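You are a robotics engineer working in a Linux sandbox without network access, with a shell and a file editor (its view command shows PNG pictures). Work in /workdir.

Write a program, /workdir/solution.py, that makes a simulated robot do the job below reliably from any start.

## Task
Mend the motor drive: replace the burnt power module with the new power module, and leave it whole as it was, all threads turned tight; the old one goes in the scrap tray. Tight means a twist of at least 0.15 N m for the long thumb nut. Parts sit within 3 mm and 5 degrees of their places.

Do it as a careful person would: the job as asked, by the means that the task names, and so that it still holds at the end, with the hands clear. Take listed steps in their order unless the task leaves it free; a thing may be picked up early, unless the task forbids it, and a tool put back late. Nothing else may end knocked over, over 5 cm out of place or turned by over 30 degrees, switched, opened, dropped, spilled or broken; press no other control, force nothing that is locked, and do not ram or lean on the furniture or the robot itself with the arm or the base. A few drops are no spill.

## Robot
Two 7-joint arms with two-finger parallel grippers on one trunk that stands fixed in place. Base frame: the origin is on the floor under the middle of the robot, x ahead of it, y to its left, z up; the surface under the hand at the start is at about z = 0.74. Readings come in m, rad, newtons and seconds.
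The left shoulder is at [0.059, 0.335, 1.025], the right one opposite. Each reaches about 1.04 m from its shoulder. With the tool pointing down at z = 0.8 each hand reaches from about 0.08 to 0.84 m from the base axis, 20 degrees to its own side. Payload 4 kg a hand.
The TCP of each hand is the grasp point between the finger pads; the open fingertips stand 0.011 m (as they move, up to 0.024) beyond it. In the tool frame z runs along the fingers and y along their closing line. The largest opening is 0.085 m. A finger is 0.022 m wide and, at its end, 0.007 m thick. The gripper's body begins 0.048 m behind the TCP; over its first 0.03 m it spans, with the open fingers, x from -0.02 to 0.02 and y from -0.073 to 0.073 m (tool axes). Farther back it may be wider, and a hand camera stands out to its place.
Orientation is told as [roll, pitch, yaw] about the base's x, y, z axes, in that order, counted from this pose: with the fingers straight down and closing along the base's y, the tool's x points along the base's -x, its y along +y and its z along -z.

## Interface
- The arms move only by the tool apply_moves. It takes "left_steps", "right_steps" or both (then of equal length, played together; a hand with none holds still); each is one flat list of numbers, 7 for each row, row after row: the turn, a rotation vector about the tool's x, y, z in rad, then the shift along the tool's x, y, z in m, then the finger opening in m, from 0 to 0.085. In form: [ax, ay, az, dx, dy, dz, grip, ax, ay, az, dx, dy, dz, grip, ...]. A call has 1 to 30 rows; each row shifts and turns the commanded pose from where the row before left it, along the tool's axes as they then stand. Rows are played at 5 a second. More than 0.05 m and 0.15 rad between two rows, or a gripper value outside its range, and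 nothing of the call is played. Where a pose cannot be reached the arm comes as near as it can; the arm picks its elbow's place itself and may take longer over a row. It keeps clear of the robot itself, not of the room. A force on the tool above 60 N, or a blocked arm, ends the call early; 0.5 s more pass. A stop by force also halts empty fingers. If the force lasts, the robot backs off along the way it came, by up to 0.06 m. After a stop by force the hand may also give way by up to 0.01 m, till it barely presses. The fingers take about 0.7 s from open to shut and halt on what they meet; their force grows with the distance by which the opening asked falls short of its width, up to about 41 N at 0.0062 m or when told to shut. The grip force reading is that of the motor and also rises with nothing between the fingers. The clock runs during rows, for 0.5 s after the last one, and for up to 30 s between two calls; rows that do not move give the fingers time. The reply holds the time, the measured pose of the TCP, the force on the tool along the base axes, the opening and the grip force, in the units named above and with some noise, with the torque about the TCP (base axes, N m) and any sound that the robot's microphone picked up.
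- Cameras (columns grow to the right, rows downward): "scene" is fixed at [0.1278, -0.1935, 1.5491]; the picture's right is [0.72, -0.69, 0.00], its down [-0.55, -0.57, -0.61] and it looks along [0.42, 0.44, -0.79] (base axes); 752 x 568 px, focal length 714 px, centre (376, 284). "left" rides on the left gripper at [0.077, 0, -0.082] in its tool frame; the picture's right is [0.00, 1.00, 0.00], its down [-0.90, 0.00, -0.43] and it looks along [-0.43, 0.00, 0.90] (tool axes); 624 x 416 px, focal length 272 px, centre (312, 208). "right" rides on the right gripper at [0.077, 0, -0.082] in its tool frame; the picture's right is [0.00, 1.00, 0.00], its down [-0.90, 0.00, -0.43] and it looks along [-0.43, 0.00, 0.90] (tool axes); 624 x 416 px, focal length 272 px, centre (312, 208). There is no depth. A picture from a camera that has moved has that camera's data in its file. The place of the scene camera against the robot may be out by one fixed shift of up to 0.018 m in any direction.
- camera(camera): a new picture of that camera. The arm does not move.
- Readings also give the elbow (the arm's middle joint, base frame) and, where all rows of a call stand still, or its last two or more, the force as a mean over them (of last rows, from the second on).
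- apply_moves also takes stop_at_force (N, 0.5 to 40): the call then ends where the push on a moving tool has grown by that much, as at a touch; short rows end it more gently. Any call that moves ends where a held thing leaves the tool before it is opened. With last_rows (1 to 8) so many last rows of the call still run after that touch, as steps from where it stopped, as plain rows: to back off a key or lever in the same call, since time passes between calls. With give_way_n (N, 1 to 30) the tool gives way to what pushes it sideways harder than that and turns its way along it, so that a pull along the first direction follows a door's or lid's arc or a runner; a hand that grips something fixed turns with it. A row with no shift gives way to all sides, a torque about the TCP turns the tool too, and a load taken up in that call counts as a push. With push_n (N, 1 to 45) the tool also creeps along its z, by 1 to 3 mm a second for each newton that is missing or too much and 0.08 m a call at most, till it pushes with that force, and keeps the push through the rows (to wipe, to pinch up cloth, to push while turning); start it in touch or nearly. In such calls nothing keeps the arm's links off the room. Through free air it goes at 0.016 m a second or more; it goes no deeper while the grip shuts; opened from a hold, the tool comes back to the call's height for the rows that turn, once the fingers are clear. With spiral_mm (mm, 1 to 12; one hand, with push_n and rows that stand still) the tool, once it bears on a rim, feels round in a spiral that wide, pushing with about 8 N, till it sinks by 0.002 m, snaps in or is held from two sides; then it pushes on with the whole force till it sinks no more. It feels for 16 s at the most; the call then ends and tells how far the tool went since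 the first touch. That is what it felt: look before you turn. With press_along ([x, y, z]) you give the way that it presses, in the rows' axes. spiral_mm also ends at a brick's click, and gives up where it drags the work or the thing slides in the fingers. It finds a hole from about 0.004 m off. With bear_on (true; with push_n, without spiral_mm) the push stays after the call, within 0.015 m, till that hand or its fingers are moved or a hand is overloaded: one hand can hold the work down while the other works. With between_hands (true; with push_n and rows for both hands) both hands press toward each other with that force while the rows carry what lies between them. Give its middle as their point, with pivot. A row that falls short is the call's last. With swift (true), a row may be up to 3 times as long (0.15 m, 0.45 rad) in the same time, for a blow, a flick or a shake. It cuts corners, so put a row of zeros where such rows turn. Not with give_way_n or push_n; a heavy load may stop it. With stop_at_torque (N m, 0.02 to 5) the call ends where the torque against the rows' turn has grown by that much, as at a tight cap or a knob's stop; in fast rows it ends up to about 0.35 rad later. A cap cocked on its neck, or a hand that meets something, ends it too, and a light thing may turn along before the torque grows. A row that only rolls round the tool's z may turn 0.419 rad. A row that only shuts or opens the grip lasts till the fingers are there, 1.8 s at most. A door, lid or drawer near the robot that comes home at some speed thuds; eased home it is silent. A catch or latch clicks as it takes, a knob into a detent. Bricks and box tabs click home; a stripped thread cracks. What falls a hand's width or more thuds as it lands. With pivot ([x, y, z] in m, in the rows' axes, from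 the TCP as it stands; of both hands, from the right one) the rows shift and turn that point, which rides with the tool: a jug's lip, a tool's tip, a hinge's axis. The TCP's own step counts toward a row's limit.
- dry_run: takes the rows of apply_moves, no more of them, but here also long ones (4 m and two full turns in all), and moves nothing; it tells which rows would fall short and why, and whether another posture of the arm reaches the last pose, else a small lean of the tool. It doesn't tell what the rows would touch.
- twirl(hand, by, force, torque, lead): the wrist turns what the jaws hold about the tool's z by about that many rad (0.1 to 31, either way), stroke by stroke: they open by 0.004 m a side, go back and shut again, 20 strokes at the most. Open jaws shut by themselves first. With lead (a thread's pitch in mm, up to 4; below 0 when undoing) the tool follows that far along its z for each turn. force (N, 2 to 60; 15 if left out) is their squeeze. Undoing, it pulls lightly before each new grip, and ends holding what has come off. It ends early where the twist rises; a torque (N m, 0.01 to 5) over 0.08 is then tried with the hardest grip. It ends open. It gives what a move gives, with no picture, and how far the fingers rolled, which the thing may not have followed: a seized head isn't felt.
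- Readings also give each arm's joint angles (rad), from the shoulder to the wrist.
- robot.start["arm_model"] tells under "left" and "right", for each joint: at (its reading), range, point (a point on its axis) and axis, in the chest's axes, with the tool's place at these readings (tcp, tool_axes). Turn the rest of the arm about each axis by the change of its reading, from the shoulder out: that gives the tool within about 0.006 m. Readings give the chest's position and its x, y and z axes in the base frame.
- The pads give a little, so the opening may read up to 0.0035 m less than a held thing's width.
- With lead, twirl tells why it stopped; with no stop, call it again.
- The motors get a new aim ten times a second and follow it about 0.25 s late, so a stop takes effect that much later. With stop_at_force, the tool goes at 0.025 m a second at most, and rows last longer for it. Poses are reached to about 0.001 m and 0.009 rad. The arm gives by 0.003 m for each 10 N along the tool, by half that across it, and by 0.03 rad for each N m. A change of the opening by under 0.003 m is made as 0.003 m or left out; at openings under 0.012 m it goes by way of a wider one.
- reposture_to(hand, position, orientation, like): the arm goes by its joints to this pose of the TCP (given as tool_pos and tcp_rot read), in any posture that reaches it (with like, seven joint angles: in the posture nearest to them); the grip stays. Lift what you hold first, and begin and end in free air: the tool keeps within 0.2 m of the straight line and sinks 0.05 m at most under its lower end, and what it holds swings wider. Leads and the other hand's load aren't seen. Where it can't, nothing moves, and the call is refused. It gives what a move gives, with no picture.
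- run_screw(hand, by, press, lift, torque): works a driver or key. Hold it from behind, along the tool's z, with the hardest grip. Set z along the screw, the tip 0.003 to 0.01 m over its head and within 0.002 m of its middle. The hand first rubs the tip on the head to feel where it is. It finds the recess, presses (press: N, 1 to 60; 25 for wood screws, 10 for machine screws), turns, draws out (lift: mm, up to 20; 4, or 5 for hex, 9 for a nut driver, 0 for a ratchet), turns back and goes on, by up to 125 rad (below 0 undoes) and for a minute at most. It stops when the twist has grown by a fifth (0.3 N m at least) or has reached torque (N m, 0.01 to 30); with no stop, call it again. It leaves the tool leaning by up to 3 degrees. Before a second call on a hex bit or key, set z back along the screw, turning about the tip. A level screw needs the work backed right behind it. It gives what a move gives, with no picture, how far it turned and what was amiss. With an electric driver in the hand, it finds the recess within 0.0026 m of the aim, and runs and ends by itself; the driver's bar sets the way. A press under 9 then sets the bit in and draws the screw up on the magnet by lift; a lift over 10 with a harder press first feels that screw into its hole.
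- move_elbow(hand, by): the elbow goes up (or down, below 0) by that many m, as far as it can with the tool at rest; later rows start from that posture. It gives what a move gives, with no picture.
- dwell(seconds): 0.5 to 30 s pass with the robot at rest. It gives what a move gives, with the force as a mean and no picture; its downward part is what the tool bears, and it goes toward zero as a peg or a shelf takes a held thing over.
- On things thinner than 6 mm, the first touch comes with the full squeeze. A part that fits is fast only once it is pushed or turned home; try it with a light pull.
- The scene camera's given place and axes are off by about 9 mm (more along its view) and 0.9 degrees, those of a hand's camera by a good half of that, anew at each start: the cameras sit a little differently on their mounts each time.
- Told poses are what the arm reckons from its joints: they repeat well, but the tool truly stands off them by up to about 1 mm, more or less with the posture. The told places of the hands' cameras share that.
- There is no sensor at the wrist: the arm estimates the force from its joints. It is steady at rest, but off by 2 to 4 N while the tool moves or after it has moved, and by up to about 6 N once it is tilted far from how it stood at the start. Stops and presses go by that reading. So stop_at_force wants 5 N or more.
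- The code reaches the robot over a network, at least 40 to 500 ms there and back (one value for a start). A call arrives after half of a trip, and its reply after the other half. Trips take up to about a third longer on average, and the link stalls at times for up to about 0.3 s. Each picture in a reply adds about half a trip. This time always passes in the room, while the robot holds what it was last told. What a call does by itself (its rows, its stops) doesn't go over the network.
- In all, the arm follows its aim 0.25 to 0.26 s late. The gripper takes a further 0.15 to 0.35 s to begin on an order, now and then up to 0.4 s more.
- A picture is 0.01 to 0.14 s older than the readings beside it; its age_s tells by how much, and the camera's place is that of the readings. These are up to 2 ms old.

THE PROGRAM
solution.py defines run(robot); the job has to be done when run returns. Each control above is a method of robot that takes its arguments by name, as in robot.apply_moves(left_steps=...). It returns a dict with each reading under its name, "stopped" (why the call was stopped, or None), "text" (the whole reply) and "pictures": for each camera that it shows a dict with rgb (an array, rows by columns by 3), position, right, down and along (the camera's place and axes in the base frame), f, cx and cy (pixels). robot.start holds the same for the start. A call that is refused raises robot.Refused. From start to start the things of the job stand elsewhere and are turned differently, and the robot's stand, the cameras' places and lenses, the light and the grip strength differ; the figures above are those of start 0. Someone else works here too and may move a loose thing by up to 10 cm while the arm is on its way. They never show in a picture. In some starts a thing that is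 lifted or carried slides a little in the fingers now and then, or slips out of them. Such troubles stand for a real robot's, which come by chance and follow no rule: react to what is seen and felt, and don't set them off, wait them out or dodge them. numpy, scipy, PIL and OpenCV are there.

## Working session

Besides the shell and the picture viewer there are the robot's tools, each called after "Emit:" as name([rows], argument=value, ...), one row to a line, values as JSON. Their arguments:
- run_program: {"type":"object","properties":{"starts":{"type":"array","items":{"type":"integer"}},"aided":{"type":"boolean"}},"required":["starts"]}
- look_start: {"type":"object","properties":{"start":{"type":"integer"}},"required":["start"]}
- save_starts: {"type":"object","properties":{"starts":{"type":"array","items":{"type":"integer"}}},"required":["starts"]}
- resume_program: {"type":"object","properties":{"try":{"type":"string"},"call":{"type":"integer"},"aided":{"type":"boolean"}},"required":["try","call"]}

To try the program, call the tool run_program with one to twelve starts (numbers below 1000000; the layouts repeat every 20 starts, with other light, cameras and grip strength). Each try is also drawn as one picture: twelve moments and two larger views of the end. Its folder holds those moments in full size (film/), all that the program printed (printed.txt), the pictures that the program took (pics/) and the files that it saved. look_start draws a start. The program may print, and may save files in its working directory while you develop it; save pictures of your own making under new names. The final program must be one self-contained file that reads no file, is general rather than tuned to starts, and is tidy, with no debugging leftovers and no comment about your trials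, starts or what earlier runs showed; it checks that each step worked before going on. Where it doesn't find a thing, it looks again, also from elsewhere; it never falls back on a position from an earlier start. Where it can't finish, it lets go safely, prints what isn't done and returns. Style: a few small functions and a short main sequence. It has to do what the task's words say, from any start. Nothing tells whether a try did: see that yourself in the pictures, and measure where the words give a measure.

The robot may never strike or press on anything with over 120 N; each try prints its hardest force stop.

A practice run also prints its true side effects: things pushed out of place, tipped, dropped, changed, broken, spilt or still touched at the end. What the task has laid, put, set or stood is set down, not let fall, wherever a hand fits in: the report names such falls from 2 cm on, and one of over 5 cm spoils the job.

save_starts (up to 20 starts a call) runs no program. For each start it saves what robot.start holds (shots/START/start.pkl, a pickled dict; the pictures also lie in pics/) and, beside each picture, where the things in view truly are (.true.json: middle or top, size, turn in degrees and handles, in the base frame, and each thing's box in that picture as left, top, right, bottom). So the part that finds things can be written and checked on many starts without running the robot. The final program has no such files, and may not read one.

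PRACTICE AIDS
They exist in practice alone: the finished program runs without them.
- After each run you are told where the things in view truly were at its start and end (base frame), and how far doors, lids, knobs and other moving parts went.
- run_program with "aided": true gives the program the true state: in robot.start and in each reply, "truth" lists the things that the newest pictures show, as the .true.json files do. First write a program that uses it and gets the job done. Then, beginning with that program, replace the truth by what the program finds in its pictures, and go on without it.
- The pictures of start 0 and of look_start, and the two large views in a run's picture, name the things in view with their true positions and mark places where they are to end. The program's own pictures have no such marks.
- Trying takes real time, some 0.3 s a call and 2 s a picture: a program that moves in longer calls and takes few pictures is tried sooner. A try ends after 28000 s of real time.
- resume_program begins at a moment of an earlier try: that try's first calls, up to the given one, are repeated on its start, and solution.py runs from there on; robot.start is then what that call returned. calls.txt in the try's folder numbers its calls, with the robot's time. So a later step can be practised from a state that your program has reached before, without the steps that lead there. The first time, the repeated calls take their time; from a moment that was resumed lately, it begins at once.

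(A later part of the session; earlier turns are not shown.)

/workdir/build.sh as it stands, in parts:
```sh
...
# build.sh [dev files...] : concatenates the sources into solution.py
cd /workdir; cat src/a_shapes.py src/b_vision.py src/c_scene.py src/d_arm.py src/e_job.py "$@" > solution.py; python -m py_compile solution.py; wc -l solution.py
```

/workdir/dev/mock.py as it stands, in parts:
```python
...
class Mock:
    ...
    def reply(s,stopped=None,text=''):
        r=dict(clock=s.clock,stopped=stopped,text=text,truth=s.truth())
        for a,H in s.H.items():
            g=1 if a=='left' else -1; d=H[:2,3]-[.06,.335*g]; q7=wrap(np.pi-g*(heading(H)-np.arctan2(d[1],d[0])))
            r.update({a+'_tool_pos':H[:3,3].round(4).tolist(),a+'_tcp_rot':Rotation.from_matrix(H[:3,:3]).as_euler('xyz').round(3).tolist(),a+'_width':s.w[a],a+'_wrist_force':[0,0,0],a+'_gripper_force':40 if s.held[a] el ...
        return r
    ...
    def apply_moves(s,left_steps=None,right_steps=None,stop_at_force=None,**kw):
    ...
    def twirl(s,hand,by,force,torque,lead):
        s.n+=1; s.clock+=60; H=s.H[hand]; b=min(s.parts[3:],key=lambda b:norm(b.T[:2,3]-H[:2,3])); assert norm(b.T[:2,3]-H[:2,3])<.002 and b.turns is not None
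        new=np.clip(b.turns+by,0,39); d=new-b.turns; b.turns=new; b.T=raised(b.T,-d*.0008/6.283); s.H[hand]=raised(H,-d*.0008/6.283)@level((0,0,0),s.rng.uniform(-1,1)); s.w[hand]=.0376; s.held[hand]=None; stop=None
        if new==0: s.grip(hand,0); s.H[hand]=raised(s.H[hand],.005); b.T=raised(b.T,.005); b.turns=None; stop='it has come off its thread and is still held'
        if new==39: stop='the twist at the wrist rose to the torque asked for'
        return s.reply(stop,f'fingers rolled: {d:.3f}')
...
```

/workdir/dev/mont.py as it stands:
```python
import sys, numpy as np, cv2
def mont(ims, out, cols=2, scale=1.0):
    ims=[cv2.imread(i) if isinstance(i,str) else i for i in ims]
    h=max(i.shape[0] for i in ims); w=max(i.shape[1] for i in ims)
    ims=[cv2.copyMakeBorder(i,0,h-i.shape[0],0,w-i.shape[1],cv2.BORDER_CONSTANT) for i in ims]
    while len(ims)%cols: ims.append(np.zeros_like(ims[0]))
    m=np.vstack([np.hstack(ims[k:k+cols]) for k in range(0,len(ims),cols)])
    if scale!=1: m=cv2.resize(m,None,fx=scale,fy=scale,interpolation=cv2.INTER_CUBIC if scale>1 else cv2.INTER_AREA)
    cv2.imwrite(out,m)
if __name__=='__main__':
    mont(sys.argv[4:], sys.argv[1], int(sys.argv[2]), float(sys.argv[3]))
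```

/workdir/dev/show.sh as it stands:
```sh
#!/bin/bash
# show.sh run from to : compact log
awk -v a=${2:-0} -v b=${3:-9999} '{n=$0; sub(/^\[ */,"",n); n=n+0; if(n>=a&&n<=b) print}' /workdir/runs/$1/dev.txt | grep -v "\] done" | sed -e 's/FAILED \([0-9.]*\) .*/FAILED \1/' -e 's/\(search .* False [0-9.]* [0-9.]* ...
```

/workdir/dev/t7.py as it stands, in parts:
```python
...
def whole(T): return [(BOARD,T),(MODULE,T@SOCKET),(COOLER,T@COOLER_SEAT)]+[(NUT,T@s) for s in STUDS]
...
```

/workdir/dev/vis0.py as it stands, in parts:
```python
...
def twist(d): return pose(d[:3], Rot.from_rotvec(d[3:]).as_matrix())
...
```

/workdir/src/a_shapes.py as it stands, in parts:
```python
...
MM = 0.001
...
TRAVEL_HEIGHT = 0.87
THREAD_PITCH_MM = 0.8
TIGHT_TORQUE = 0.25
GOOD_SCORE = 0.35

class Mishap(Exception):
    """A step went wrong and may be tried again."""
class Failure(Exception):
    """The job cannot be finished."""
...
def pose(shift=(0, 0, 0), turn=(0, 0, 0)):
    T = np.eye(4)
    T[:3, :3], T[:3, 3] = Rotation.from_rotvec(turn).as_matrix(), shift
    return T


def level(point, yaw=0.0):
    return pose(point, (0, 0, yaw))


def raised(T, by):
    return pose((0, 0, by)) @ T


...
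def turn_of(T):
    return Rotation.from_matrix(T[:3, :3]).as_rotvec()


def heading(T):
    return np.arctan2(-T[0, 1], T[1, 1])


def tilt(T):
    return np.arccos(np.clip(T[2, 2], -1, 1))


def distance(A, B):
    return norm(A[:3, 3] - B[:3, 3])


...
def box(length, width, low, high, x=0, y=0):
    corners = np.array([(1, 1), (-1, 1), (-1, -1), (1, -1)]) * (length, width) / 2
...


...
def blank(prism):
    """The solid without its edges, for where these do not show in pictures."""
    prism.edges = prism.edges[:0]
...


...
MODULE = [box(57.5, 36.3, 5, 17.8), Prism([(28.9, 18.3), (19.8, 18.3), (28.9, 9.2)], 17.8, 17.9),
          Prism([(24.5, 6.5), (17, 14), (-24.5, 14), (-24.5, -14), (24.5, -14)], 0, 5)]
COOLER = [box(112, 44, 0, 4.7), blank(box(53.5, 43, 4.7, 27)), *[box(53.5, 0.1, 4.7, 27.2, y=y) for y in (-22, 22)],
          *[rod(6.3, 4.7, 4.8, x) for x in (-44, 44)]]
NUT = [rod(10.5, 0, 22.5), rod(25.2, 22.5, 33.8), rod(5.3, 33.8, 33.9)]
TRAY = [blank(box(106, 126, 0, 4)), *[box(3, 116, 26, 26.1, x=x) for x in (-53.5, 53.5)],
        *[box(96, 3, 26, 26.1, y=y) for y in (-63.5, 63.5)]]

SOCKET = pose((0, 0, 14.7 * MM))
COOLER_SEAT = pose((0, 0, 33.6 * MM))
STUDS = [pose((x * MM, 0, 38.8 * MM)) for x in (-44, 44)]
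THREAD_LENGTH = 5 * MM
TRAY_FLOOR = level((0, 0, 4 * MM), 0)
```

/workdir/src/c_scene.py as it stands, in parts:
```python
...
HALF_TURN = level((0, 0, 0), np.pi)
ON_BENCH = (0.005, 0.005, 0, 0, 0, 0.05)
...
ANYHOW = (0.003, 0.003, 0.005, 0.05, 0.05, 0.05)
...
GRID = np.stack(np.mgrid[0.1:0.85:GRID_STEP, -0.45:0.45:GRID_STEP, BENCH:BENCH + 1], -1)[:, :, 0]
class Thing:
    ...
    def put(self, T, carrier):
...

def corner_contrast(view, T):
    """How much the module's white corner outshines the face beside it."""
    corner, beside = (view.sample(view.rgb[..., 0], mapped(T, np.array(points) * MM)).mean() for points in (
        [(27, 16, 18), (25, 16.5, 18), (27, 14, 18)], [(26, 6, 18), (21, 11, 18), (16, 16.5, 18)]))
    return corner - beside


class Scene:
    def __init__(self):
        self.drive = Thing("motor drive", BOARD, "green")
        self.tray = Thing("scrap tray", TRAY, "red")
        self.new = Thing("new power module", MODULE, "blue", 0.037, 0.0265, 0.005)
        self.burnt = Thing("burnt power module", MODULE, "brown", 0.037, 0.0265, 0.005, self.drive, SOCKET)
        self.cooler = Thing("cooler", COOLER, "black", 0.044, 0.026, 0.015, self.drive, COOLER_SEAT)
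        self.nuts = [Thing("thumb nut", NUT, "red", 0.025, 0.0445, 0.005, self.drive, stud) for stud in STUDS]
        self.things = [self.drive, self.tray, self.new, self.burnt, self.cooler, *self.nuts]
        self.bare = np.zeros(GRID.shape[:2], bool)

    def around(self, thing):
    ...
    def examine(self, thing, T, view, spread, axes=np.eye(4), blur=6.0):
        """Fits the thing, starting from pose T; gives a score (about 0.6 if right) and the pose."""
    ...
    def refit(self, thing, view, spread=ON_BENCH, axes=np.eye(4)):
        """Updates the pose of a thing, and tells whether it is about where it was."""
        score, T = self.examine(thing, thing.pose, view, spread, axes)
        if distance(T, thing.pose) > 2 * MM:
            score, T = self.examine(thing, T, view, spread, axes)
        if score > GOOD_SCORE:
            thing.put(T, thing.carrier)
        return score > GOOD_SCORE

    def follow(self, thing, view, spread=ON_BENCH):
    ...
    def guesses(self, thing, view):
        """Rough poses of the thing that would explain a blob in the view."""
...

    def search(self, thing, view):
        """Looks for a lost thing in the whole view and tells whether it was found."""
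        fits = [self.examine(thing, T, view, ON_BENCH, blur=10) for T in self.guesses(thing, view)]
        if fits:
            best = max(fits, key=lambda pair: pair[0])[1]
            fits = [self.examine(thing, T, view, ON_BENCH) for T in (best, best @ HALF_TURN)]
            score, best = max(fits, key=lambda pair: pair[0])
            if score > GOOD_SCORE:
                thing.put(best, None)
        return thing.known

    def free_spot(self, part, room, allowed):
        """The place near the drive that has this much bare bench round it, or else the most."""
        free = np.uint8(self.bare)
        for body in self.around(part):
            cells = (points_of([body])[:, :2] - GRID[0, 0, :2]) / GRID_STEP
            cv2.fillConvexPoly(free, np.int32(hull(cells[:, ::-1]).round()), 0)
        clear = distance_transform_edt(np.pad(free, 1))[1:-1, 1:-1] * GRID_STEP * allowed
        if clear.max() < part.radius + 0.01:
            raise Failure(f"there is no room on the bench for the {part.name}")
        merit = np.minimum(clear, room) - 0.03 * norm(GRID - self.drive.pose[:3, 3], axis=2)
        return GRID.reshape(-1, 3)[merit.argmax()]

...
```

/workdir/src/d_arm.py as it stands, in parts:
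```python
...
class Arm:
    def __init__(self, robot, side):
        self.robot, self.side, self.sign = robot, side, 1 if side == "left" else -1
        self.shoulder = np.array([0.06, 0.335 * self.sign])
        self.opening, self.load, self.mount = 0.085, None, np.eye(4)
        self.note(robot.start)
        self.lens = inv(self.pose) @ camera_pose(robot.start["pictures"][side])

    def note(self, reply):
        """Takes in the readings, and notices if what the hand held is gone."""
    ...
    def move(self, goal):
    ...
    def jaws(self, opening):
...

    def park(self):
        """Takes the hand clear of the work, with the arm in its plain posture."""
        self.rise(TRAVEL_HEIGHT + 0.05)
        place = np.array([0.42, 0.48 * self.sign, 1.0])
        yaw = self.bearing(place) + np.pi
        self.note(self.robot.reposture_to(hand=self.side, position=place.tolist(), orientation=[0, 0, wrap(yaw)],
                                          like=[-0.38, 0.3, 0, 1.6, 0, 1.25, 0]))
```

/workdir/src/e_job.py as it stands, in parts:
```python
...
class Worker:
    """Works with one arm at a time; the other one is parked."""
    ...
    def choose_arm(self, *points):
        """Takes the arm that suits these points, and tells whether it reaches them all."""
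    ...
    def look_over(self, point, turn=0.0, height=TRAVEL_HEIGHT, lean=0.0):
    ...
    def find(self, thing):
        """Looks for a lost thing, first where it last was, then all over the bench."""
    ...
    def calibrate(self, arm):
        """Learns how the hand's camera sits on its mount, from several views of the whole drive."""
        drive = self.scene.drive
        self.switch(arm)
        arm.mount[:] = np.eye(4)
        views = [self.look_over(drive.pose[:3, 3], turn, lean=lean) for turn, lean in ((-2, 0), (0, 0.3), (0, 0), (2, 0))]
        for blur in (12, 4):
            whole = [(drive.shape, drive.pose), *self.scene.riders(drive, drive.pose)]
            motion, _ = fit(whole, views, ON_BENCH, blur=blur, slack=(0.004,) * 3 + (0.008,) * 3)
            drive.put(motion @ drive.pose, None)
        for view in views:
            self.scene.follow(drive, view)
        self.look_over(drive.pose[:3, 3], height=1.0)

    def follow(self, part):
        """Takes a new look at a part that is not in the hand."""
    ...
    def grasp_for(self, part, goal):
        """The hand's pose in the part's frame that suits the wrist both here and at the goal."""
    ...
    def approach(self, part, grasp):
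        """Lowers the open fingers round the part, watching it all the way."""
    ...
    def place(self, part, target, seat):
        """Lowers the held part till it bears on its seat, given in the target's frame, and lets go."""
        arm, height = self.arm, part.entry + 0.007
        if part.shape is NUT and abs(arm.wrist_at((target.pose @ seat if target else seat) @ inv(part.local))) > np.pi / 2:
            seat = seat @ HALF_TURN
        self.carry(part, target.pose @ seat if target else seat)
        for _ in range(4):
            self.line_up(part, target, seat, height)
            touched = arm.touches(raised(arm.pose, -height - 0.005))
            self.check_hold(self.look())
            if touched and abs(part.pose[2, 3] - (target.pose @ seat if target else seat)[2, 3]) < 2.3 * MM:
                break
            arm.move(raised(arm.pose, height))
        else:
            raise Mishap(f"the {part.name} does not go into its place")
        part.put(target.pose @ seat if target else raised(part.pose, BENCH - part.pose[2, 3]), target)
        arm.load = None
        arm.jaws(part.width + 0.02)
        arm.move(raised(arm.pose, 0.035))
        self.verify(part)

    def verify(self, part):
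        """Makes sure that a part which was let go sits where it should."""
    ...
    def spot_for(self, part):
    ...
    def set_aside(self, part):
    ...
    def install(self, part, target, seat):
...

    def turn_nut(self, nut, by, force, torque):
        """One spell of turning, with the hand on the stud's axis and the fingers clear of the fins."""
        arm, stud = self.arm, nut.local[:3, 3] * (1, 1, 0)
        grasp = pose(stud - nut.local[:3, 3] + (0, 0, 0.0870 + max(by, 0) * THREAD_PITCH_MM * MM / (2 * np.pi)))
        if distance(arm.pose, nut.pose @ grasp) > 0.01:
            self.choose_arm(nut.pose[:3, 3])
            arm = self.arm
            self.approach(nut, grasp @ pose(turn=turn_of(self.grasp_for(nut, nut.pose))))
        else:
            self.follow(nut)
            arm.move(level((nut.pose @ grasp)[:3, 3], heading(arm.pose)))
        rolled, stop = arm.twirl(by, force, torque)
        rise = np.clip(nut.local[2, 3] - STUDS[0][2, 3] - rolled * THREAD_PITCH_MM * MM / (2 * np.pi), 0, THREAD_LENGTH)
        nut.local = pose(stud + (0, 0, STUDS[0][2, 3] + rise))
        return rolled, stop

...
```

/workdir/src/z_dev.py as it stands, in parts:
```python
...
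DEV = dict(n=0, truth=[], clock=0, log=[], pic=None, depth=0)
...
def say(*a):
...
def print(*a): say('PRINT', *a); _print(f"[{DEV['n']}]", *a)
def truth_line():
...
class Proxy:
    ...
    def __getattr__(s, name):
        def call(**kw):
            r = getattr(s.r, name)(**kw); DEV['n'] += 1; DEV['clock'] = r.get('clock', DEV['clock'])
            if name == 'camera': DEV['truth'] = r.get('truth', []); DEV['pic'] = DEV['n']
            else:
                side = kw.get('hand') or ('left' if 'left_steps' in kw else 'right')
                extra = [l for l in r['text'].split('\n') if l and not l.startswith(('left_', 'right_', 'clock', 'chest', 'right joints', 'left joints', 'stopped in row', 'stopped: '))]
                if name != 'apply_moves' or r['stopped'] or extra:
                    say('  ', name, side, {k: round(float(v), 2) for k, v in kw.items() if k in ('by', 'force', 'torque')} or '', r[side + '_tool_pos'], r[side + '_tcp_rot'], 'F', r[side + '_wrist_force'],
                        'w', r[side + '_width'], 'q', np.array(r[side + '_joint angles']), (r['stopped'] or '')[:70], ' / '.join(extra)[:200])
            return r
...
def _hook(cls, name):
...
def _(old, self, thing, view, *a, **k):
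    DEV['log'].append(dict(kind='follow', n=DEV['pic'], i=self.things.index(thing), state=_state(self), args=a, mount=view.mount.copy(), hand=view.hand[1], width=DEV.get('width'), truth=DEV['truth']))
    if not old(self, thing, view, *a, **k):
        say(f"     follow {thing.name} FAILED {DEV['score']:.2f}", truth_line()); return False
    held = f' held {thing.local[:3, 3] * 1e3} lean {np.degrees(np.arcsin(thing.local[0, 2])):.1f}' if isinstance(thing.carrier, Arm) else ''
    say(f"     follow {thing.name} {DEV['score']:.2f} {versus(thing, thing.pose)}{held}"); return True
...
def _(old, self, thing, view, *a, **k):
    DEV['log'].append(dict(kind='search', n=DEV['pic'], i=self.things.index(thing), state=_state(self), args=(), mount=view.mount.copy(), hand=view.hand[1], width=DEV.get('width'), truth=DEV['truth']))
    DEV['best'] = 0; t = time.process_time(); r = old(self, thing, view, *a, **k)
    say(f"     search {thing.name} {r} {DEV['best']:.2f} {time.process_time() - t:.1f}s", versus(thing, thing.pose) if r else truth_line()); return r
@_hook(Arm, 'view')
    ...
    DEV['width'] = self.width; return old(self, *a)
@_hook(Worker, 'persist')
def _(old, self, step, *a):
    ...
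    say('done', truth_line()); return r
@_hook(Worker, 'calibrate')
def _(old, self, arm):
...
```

View /workdir/tmp/r.png

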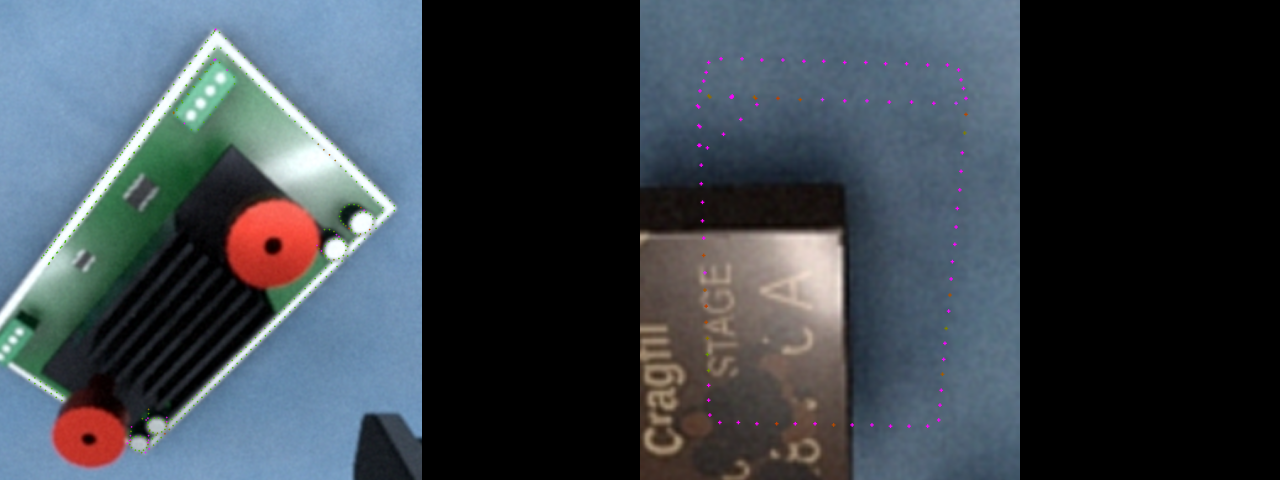

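```bash
cd /workdir && python - <<'E'
def sub(f,a,b,c=1):
    s=open(f).read(); assert s.count(a)>=1,(f,a); open(f,'w').write(s.replace(a,b))
sub('src/a_shapes.py','''TRAY = [blank(box(106, 126, 0, 4)), *[box(3, 116, 26, 26.1, x=x) for x in (-53.5, 53.5)],
        *[box(96, 3, 26, 26.1, y=y) for y in (-63.5, 63.5)]]''','''TRAY = [blank(box(106, 126, 0, 4)), *[box(0.1, 116, 25.5, 25.6, x=x) for x in (-55.3, 55.3)],
        *[box(96, 0.1, 25.5, 25.6, y=y) for y in (-65.3, 65.3)]]''')
sub('src/a_shapes.py','TIGHT_TORQUE = 0.25\n','TIGHT_TWIST = 0.22\n')
sub('src/c_scene.py',"for T in (best, best @ HALF_TURN)]","for T in (best @ level((0, 0, 0), k * np.pi / 2) for k in range(4))]")
sub('src/d_arm.py','''    def park(self):''','''    def twist(self, width):
        """Turns a nut on in short steps and gives the twist it bears; a light push keeps the drive still."""
        self.jaws(width - 4 * MM)
        readings = []
        for _ in range(6):
            row = [0, 0, 0.07, 0, 0, 0, self.opening]
            reply = self.note(self.robot.apply_moves(**{f"{self.side}_steps": row}, push_n=5))
            readings.append(reply[f"{self.side}_torque"][2])
        self.jaws(width + 0.012)
        return np.mean(readings[2:])

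    def park(self):''')
s=open('src/e_job.py').read()
a=s.index('    def turn_nut(')
s=s[:a]+'''    def reach_for_nut(self, nut, height):
        """Puts the open fingers round a nut on its stud, the TCP this high over the bench."""
        grasp = pose((0, 0, height - nut.local[2, 3]))
        if distance(self.arm.pose, nut.pose @ grasp) < 0.01:
            self.follow(nut)
            self.arm.move(level((nut.pose @ grasp)[:3, 3], heading(self.arm.pose)))
        else:
            self.choose_arm(nut.pose[:3, 3])
            self.approach(nut, grasp @ pose(turn=turn_of(self.grasp_for(nut, nut.pose))))

    def turn_nut(self, nut, by, force, torque):
        """One spell of turning, with the fingers clear of the cooler's fins; tells why it ended."""
        self.reach_for_nut(nut, 0.087 + max(by, 0) * LEAD)
        rolled, stop = self.arm.twirl(by, force, torque)
        rise = 0 if "torque" in stop and by > 0 else np.clip(rise_of(nut) - rolled * LEAD, 0, THREAD_LENGTH)
        nut.local = raised(nut.local, rise - rise_of(nut))
        return stop

    def unscrew(self, nut):
        for _ in range(6):
            if "come off" in self.turn_nut(nut, -16, 20, 0.6):
                nut.put(self.arm.pose @ pose((0, 0, -nut.hold)), None)
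                return
        raise Failure("a thumb nut does not come off its stud")

    def run_down(self, nut):
        """Screws a nut down almost to the cooler, which one tight nut alone would lever up."""
        for _ in range(5):
            if rise_of(nut) > 1.5 * MM:
                self.turn_nut(nut, min(16, (rise_of(nut) - 0.8 * MM) / LEAD), 15, 0.2)
        self.arm.move(raised(self.arm.pose, 0.035))
        self.verify(nut)

    def tighten(self, nut):
        for _ in range(4):
            if rise_of(nut) < 0.1 * MM:
                self.arm.rise(TRAVEL_HEIGHT)
                self.reach_for_nut(nut, 0.09)
                if self.arm.twist(nut.width) > TIGHT_TWIST:
                    return
            self.turn_nut(nut, 14, 15, 0.2)
        raise Failure("a thumb nut does not get tight")

    def finish(self):
        """Tightens the nuts, tries the first one again, and takes a last look at the whole."""
        scene = self.scene
        for nut in (scene.nuts[1], *scene.nuts):
            self.tighten(nut)
        self.look_over(scene.drive.pose[:3, 3])
        for part in (scene.cooler, *scene.nuts):
            self.verify(part)
        scene.tight = True

    def recover(self):
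        """Takes the hand up, finds what is lost, and sets down what the hand holds."""
        arm = self.arm
        if not arm.load and arm.opening <= arm.width - MM:
            arm.jaws(arm.width + 0.02)
        arm.rise(TRAVEL_HEIGHT)
        for thing in self.scene.things:
            if thing.lost:
                self.find(thing)
        if arm.load:
            self.place(arm.load, None, self.spot_for(arm.load))


# ---------------------------------------------------------------- the job

def rise_of(nut):
    """How far a nut on its stud stands over its seat."""
    return nut.local[2, 3] - STUDS[0][2, 3]


def next_step(worker):
    """Does the next thing that the job needs, going by where the parts are now."""
    scene, drive = worker.scene, worker.scene.drive
    fitted = [part for part in (*scene.nuts, scene.cooler) if part.carrier is drive]
    high = [nut for nut in scene.nuts if nut in fitted and rise_of(nut) > 1.5 * MM]
    loose = [nut for nut in scene.nuts if nut not in fitted]
    raw = [arm for arm in worker.arms if not arm.calibrated]
    if raw:
        worker.calibrate(raw[0])
    elif fitted and scene.new.carrier is not drive:
        worker.set_aside(fitted[0])
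    elif scene.burnt.carrier is not scene.tray:
        worker.install(scene.burnt, scene.tray, TRAY_FLOOR)
    elif scene.new.carrier is not drive:
        worker.install(scene.new, drive, SOCKET)
    elif scene.cooler not in fitted:
        worker.install(scene.cooler, drive, COOLER_SEAT)
    elif high:
        worker.run_down(high[0])
    elif loose:
        stud = max(STUDS, key=lambda stud: min(distance(stud, part.local) for part in fitted))
        worker.install(loose[0], drive, raised(stud, THREAD_LENGTH))
    else:
        worker.finish()


def not_done(scene):
    aims = {"scrap the burnt module": scene.burnt.carrier is scene.tray,
            "put in the new module": scene.new.carrier is scene.drive,
            "put back the cooler and tighten its nuts": scene.tight}
    return [aim for aim, done in aims.items() if not done]


def run(robot):
    worker = Worker(robot)
    for arm in worker.arms:
        view = arm.view(robot.start["pictures"][arm.side])
        for thing in worker.scene.things:
            if thing.lost:
                worker.scene.search(thing, view)
        arm.park()
    for _ in range(12):
        try:
            worker.recover()
            while not_done(worker.scene):
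                next_step(worker)
            break
        except Mishap as mishap:
            print(f"Trying again: {mishap}.")
        except (Failure, robot.Refused) as failure:
            print(f"Stopped: {failure}.")
            break
    print("Not done:", not_done(worker.scene))
    worker.arm.park()
'''
s=s.replace("        self.look_over(drive.pose[:3, 3], height=1.0)\n","        self.look_over(drive.pose[:3, 3], height=1.0)\n        arm.calibrated = True\n")
s=s.replace('''            raise Mishap(f"the {part.name} does not go into its place")''','''            part.local = part.local @ HALF_TURN
            raise Mishap(f"the {part.name} does not go into its place")''')
open('src/e_job.py','w').write(s)
sub('src/d_arm.py',"self.opening, self.load, self.mount = 0.085, None, np.eye(4)","self.opening, self.load, self.mount, self.calibrated = 0.085, None, np.eye(4), False")
sub('src/c_scene.py',"        self.bare = np.zeros(GRID.shape[:2], bool)\n","        self.bare, self.tight = np.zeros(GRID.shape[:2], bool), False\n")
sub('src/a_shapes.py',"THREAD_PITCH_MM = 0.8\n","THREAD_PITCH_MM = 0.8\nLEAD = THREAD_PITCH_MM * MM / (2 * np.pi)\n")
s=open('src/z_dev.py').read()
a=s.index("@_hook(Worker, 'persist')"); b=s.index("@_hook(Worker, 'calibrate')")
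s=s[:a]+'''for _name in ('set_aside', 'install', 'run_down', 'tighten', 'recover', 'stand_up'):
    if hasattr(Worker, _name):
        @_hook(Worker, _name)
        def _(old, self, *a, _name=_name):
            say('STEP', _name, [x.name for x in a if hasattr(x, 'name')]); r = old(self, *a)
            say('done', truth_line()); return r
@_hook(Arm, 'twist')
def _(old, self, *a):
    r = old(self, *a); say('     TWIST', round(r, 2)); return r
'''+s[b:]
s=s.replace("if name != 'apply_moves' or r['stopped'] or extra:","if 'push_n' in kw: say('     push', r[side + '_tool_pos'][2], r[side + '_tcp_rot'][2], 'Tz', r[side + '_torque'][2], 'Fz', r[side + '_wrist_force'][2], 'w', r[side + '_width'], r[side + '_gripper_force'], r['stopped'] or '', *extra)\n                elif name != 'apply_moves' or r['stopped'] or extra:")
s=s.replace("(r['stopped'] or '')[:70]","(r['stopped'] or '').replace('the force on the tool changed by', 'force')[:110]")
s=s.replace("hand=view.hand[1], width","told=view.told, hand=view.hand[1], width")
open('src/z_dev.py','w').write(s)
sub('dev/mock.py',"a+'_wrist_force':[0,0,0],","a+'_wrist_force':[0,0,0],a+'_torque':[0,0,.4*bool(s.held[a] and s.held[a][0].turns==39)],")
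E
./build.sh src/z_dev.py && time python dev/mock.py 3 && cut -c1-150 tmp/mock/dev.txt | grep -E "STEP|PRINT|TWIST|MOCK|FAIL|twirl|Error|line" | cut -c1-110
```

```text
933 solution.py
[113] Trying again: the scrap tray is not where it was.
[336] Trying again: the cooler does not sit in its place.
[343] Trying again: the cooler is not where it was.
[353] Trying again: the cooler is not where it was.
[363] Trying again: the cooler is not where it was.
[373] Trying again: the cooler is not where it was.
[383] Trying again: the cooler is not where it was.
[391] Trying again: the cooler is not where it was.
[398] Trying again: the cooler is not where it was.
[406] Trying again: the cooler is not where it was.
[416] Trying again: the cooler is not where it was.
[426] Trying again: the cooler is not where it was.
[426] Not done: ['put back the cooler and tighten its nuts']
motor dr [0.478, 0.075, 0.764] y-62 t0 | scrap tr [0.602, 0.302, 0.742] y-112 t0 | new powe [0.478, 0.075, 0.764] y-62 t0 | burnt po [0.602, 0.301, 0.753] y68 t0 | module c [0.478, 0.075, 0.787] y-62 t0 | long thu [0.457, 0.114, 0.796] y-63 t0 | long thu [0.499, 0.036, 0.796] y-121 t0 [np.float64(39.0), np.float64(39.0)]
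[  2    0.0] STEP recover []
[ 23   29.2] STEP set_aside ['thumb nut']
[ 32   92.8]    twirl left {'by': -16.0, 'force': 20.0, 'torque': 0.6} [0.4573, 0.1139, 0.829] [0.0, -0.0, 1.2
[ 35  153.2]    twirl left {'by': -16.0, 'force': 20.0, 'torque': 0.6} [0.4573, 0.1138, 0.829] [-0.0, -0.0, 0.
[ 38  213.6]    twirl left {'by': -16.0, 'force': 20.0, 'torque': 0.6} [0.4573, 0.1139, 0.8329] [-0.0, -0.0, 1
[ 49  218.8] STEP set_aside ['thumb nut']
[ 59  283.0]    twirl left {'by': -16.0, 'force': 20.0, 'torque': 0.6} [0.4987, 0.0361, 0.829] [-0.0, -0.0, 2.
[ 62  343.4]    twirl left {'by': -16.0, 'force': 20.0, 'torque': 0.6} [0.4987, 0.0361, 0.829] [-0.0, -0.0, 2.
[ 65  403.8]    twirl left {'by': -16.0, 'force': 20.0, 'torque': 0.6} [0.4987, 0.0361, 0.8329] [-0.0, -0.0, 2
[ 76  409.6] STEP set_aside ['cooler']
[ 97  420.6] STEP install ['burnt power module', 'scrap tray']
[113  430.0]      follow scrap tray FAILED 0.31 motor dr [0.478, 0.075, 0.764] y-62 t0 | scrap tr [0.602, 0.30
[113  430.0] PRINT Trying again: the scrap tray is not where it was.
[113  430.0] STEP recover []
[126  439.8] STEP install ['burnt power module', 'scrap tray']
[147  452.4] STEP install ['new power module', 'motor drive']
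[168  465.0] STEP install ['cooler', 'motor drive']
[189  476.8] STEP install ['thumb nut', 'motor drive']
[210  486.2] STEP run_down ['thumb nut']
[220  549.6]    twirl left {'by': 16.0, 'force': 15.0, 'torque': 0.2} [0.4573, 0.1139, 0.827] [0.0, -0.0, 1.19
[223  610.0]    twirl left {'by': 16.0, 'force': 15.0, 'torque': 0.2} [0.4573, 0.1138, 0.827] [-0.0, -0.0, 1.9
[225  610.4] STEP install ['thumb nut', 'motor drive']
[246  620.4] STEP run_down ['thumb nut']
[256  683.8]    twirl left {'by': 16.0, 'force': 15.0, 'torque': 0.2} [0.4987, 0.0361, 0.827] [-0.0, -0.0, 2.9
[259  744.2]    twirl left {'by': 16.0, 'force': 15.0, 'torque': 0.2} [0.4986, 0.0361, 0.827] [-0.0, -0.0, -3.
[261  744.6] STEP tighten ['thumb nut']
[271  809.6]    twirl left {'by': 14.0, 'force': 15.0, 'torque': 0.2} [0.4987, 0.0361, 0.8279] [-0.0, -0.0, 2.
[288  815.2]      TWIST 0.4
[288  815.2] STEP tighten ['thumb nut']
[298  879.4]    twirl left {'by': 14.0, 'force': 15.0, 'torque': 0.2} [0.4573, 0.1139, 0.8279] [-0.0, -0.0, 2.
[315  885.4]      TWIST 0.4
[315  885.4] STEP tighten ['thumb nut']
[332  891.2]      TWIST 0.4
[336  893.4] PRINT Trying again: the cooler does not sit in its place.
[336  893.4] STEP recover []
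[338  893.8] STEP install ['cooler', 'motor drive']
[343  895.6]      follow cooler FAILED 0.32 motor dr [0.478, 0.075, 0.764] y-62 t0 | scrap tr [0.602, 0.302, 0
[343  895.6] PRINT Trying again: the cooler is not where it was.
[343  895.6] STEP recover []
[348  899.8] STEP install ['cooler', 'motor drive']
[353  903.8]      follow cooler FAILED 0.32 motor dr [0.478, 0.075, 0.764] y-62 t0 | scrap tr [0.602, 0.302, 0
[353  903.8] PRINT Trying again: the cooler is not where it was.
[353  903.8] STEP recover []
[358  908.0] STEP install ['cooler', 'motor drive']
[363  912.0]      follow cooler FAILED 0.31 motor dr [0.478, 0.075, 0.764] y-62 t0 | scrap tr [0.602, 0.302, 0
[363  912.0] PRINT Trying again: the cooler is not where it was.
[363  912.0] STEP recover []
[368  916.2] STEP install ['cooler', 'motor drive']
[373  920.2]      follow cooler FAILED 0.32 motor dr [0.478, 0.075, 0.764] y-62 t0 | scrap tr [0.602, 0.302, 0
[373  920.2] PRINT Trying again: the cooler is not where it was.
[373  920.2] STEP recover []
[378  924.4] STEP install ['cooler', 'motor drive']
[383  928.4]      follow cooler FAILED 0.32 motor dr [0.478, 0.075, 0.764] y-62 t0 | scrap tr [0.602, 0.302, 0
[383  928.4] PRINT Trying again: the cooler is not where it was.
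[383  928.4] STEP recover []
[388  932.6] STEP install ['cooler', 'motor drive']
[391  936.0]      follow cooler FAILED 0.31 motor dr [0.478, 0.075, 0.764] y-62 t0 | scrap tr [0.602, 0.302, 0
[391  936.0] PRINT Trying again: the cooler is not where it was.
[391  936.0] STEP recover []
[393  937.0] STEP install ['cooler', 'motor drive']
[398  938.8]      follow cooler FAILED 0.19 motor dr [0.478, 0.075, 0.764] y-62 t0 | scrap tr [0.602, 0.302, 0
[398  938.8] PRINT Trying again: the cooler is not where it was.
[398  938.8] STEP recover []
[401  940.4] STEP install ['cooler', 'motor drive']
[406  942.2]      follow cooler FAILED 0.32 motor dr [0.478, 0.075, 0.764] y-62 t0 | scrap tr [0.602, 0.302, 0
[406  942.2] PRINT Trying again: the cooler is not where it was.
[406  942.2] STEP recover []
[411  946.4] STEP install ['cooler', 'motor drive']
[416  950.4]      follow cooler FAILED 0.32 motor dr [0.478, 0.075, 0.764] y-62 t0 | scrap tr [0.602, 0.302, 0
[416  950.4] PRINT Trying again: the cooler is not where it was.
[416  950.4] STEP recover []
[421  954.6] STEP install ['cooler', 'motor drive']
[426  958.6]      follow cooler FAILED 0.32 motor dr [0.478, 0.075, 0.764] y-62 t0 | scrap tr [0.602, 0.302, 0
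[426  958.6] PRINT Trying again: the cooler is not where it was.
[426  958.6] PRINT Not done: ['put back the cooler and tighten its nuts']
real	1m53.110s
user	1m51.880s
sys	0m1.570s
```

```bash
cd /workdir && grep -E "^\[(  0|  1|109|111|113|115|116|117|118|335|336|338|343) " tmp/mock/dev.txt | cut -c1-130; python dev/mont.py tmp/r.png 2 1 tmp/mock/pics/113_* tmp/mock/pics/336_*
```

```text
[  0    0.0]      search motor drive True 0.58 2.4s err [7.9 5.3 0. ] yaw 0.1 tilt 0.0/0
[  0    0.0]      search scrap tray True 0.43 1.2s err [ 11.2 -13.5  12. ] yaw 89.9 tilt 0.0/0
[  0    0.0]      search new power module True 0.58 0.7s err [7.7 5.4 0.5] yaw 0.3 tilt 0.0/0
[  1    0.0]    reposture_to right  [0.42, -0.48, 1.0] [0.0, 0.0, 2.759] F [0, 0, 0] w 0.085 q [0. 0. 0. 0. 0. 0. 0.]  
[109  426.4]      follow burnt power module 0.64 err [ 0.  -0.1  0.7] yaw -0.1 tilt 0.0/0 held [ -0.2   0.  -26.3] lean 0.0
[111  429.2]      follow burnt power module 0.64 err [ 0.2 -0.5  0.5] yaw -0.1 tilt 0.0/0 held [ -0.2   0.  -26.3] lean 0.0
[111  429.2]      follow scrap tray 0.39 err [ 10.3 -14.4  12. ] yaw 89.9 tilt 0.0/0
[113  430.0]      follow burnt power module 0.64 err [ 0.3 -0.4  0.5] yaw -0.1 tilt 0.0/0 held [ -0.2   0.  -26.3] lean 0.0
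[113  430.0]      follow scrap tray FAILED 0.31 motor dr [0.478, 0.075, 0.764] y-62 t0 | scrap tr [0.602, 0.302, 0.742] y-112 t0 |
[113  430.0] PRINT Trying again: the scrap tray is not where it was.
[113  430.0] STEP recover []
[116  432.0]      search scrap tray True 0.71 0.9s err [ 2.8 -1.2 12. ] yaw 179.9 tilt 0.0/0
[117  432.0]      follow burnt power module 0.64 err [ 0.4 -0.4  1.3] yaw 0.2 tilt 0.0/0 held [ -0.2   0.  -26.2] lean 0.0
[336  893.4]      follow motor drive 0.69 err [-0.  0. -0.] yaw -0.1 tilt 0.0/0
[336  893.4]      follow cooler 0.58 err [ 1.3 -0.8  8.1] yaw -0.4 tilt 1.9/0
[336  893.4] PRINT Trying again: the cooler does not sit in its place.
[336  893.4] STEP recover []
[338  893.8]      search cooler True 0.42 0.5s err [-20.3   2.  -33. ] yaw 179.9 tilt 0.0/0
[338  893.8] done motor dr [0.478, 0.075, 0.764] y-62 t0 | scrap tr [0.602, 0.302, 0.742] y-112 t0 | new powe [0.478, 0.075, 0.764
[338  893.8] STEP install ['cooler', 'motor drive']
[343  895.6]      follow cooler FAILED 0.32 motor dr [0.478, 0.075, 0.764] y-62 t0 | scrap tr [0.602, 0.302, 0.742] y-112 t0 | new
[343  895.6] PRINT Trying again: the cooler is not where it was.
[343  895.6] STEP recover []
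```

View /workdir/tmp/r.png

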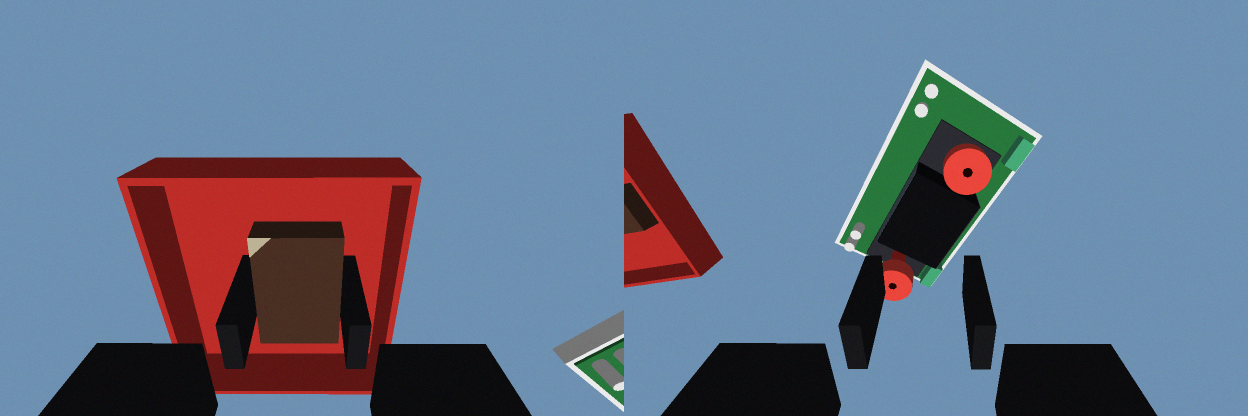

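```bash
cd /workdir && python - <<'E'
def sub(f,a,b,c=1):
    s=open(f).read(); assert s.count(a)>=1,(f,a); open(f,'w').write(s.replace(a,b))
sub('src/c_scene.py','''        score, T = self.examine(thing, thing.pose, view, spread, axes)
        if distance(T, thing.pose) > 2 * MM:
            score, T = self.examine(thing, T, view, spread, axes)
        if score > GOOD_SCORE:
''','''        fits = [self.examine(thing, thing.pose, view, spread, axes, blur) for blur in (2, 6)]
        if distance(fits[1][1], thing.pose) > 2 * MM:
            fits.append(self.examine(thing, fits[1][1], view, spread, axes))
        score, T = best_of(fits)
        if score > GOOD_SCORE:
''')
sub('src/c_scene.py','''def corner_contrast(''','''def best_of(fits):
    return max(fits, key=lambda pair: pair[0], default=(0.0, None))


def corner_contrast(''')
s=open('src/c_scene.py').read()
a=s.index('    def search('); b=s.index('    def free_spot(')
s=s[:a]+'''    def seats(self, part):
        """The free places on the drive that the part fits into."""
        places = [(MODULE, SOCKET), (COOLER, COOLER_SEAT),
                  *[(NUT, raised(stud, THREAD_LENGTH / 2)) for stud in STUDS]]
        taken = [other.local for other in self.things if other.carrier is self.drive]
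        return [seat for shape, seat in places
                if shape is part.shape and all(norm(seat - local, axis=0)[3] > 4 * MM for local in taken)]

    def search(self, thing, view):
        """Looks for a lost thing in the whole view and tells whether it was found."""
        for seat in self.seats(thing) if self.drive.known else []:
            score, T = self.examine(thing, self.drive.pose @ seat, view, ANYHOW, blur=2)
            if score > GOOD_SCORE + 0.1 and distance(T, self.drive.pose @ seat) < 3 * MM and tilt(T) < 0.08:
                thing.put(self.drive.pose @ seat, self.drive)
                return True
        score, T = best_of(self.examine(thing, T, view, ON_BENCH, blur=10) for T in self.guesses(thing, view))
        if score:
            score, T = best_of(self.examine(thing, T @ level((0, 0, 0), k * np.pi / 2), view, ON_BENCH)
                               for k in range(4))
        if score > GOOD_SCORE:
            thing.put(T, None)
        return thing.known

'''+s[b:]
open('src/c_scene.py','w').write(s)
sub('src/e_job.py','''        arm.calibrated = True
''','''        arm.calibrated = True
        if all(arm.calibrated for arm in self.arms):
            for thing in (self.scene.tray, self.scene.new):
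                thing.lost = True
                self.find(thing)
''')
sub('src/z_dev.py',"    DEV['best'] = 0; t =","    t =")
sub('src/z_dev.py',"    t = time.process_time(); r","    DEV['best'] = 0; t = time.process_time(); r")
sub('src/z_dev.py',"    if not old(self, thing, view, *a, **k):","    DEV['best'] = 0\n    if not old(self, thing, view, *a, **k):")
sub('src/z_dev.py',"{DEV['score']:.2f}","{DEV['best']:.2f}")
E
./build.sh src/z_dev.py && time python dev/mock.py 3 && cut -c1-150 tmp/mock/dev.txt | grep -E "PRINT|TWIST|MOCK|FAIL|Error|line|search" | cut -c1-110
```

```text
955 solution.py
[313] Not done: []
motor dr [0.478, 0.075, 0.764] y-62 t0 | scrap tr [0.602, 0.302, 0.742] y-112 t0 | new powe [0.478, 0.075, 0.764] y-62 t0 | burnt po [0.602, 0.301, 0.753] y68 t0 | module c [0.478, 0.075, 0.787] y-62 t0 | long thu [0.457, 0.114, 0.796] y-91 t0 | long thu [0.499, 0.036, 0.796] y-146 t0 [np.float64(39.0), np.float64(39.0)]
[  0    0.0]      search motor drive True 0.58 2.6s err [7.9 5.3 0. ] yaw 0.1 tilt 0.0/0
[  0    0.0]      search scrap tray True 0.43 0.6s err [ 11.2 -13.5  12. ] yaw 89.9 tilt 0.0/0
[  0    0.0]      search new power module True 0.58 0.4s err [7.7 5.4 0.5] yaw 0.3 tilt 0.0/0
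[ 25   30.8]      search scrap tray True 0.72 0.9s err [-0.6  0.2 12. ] yaw 179.9 tilt 0.0/0
[ 27   33.0]      search new power module True 0.65 0.4s err [-0.1  0.   0.5] yaw -0.2 tilt 0.0/0
[263  800.4]      TWIST 0.4
[290  870.4]      TWIST 0.4
[307  876.2]      TWIST 0.4
[313  878.4] PRINT Not done: []
real	1m19.606s
user	1m18.702s
sys	0m1.207s
```

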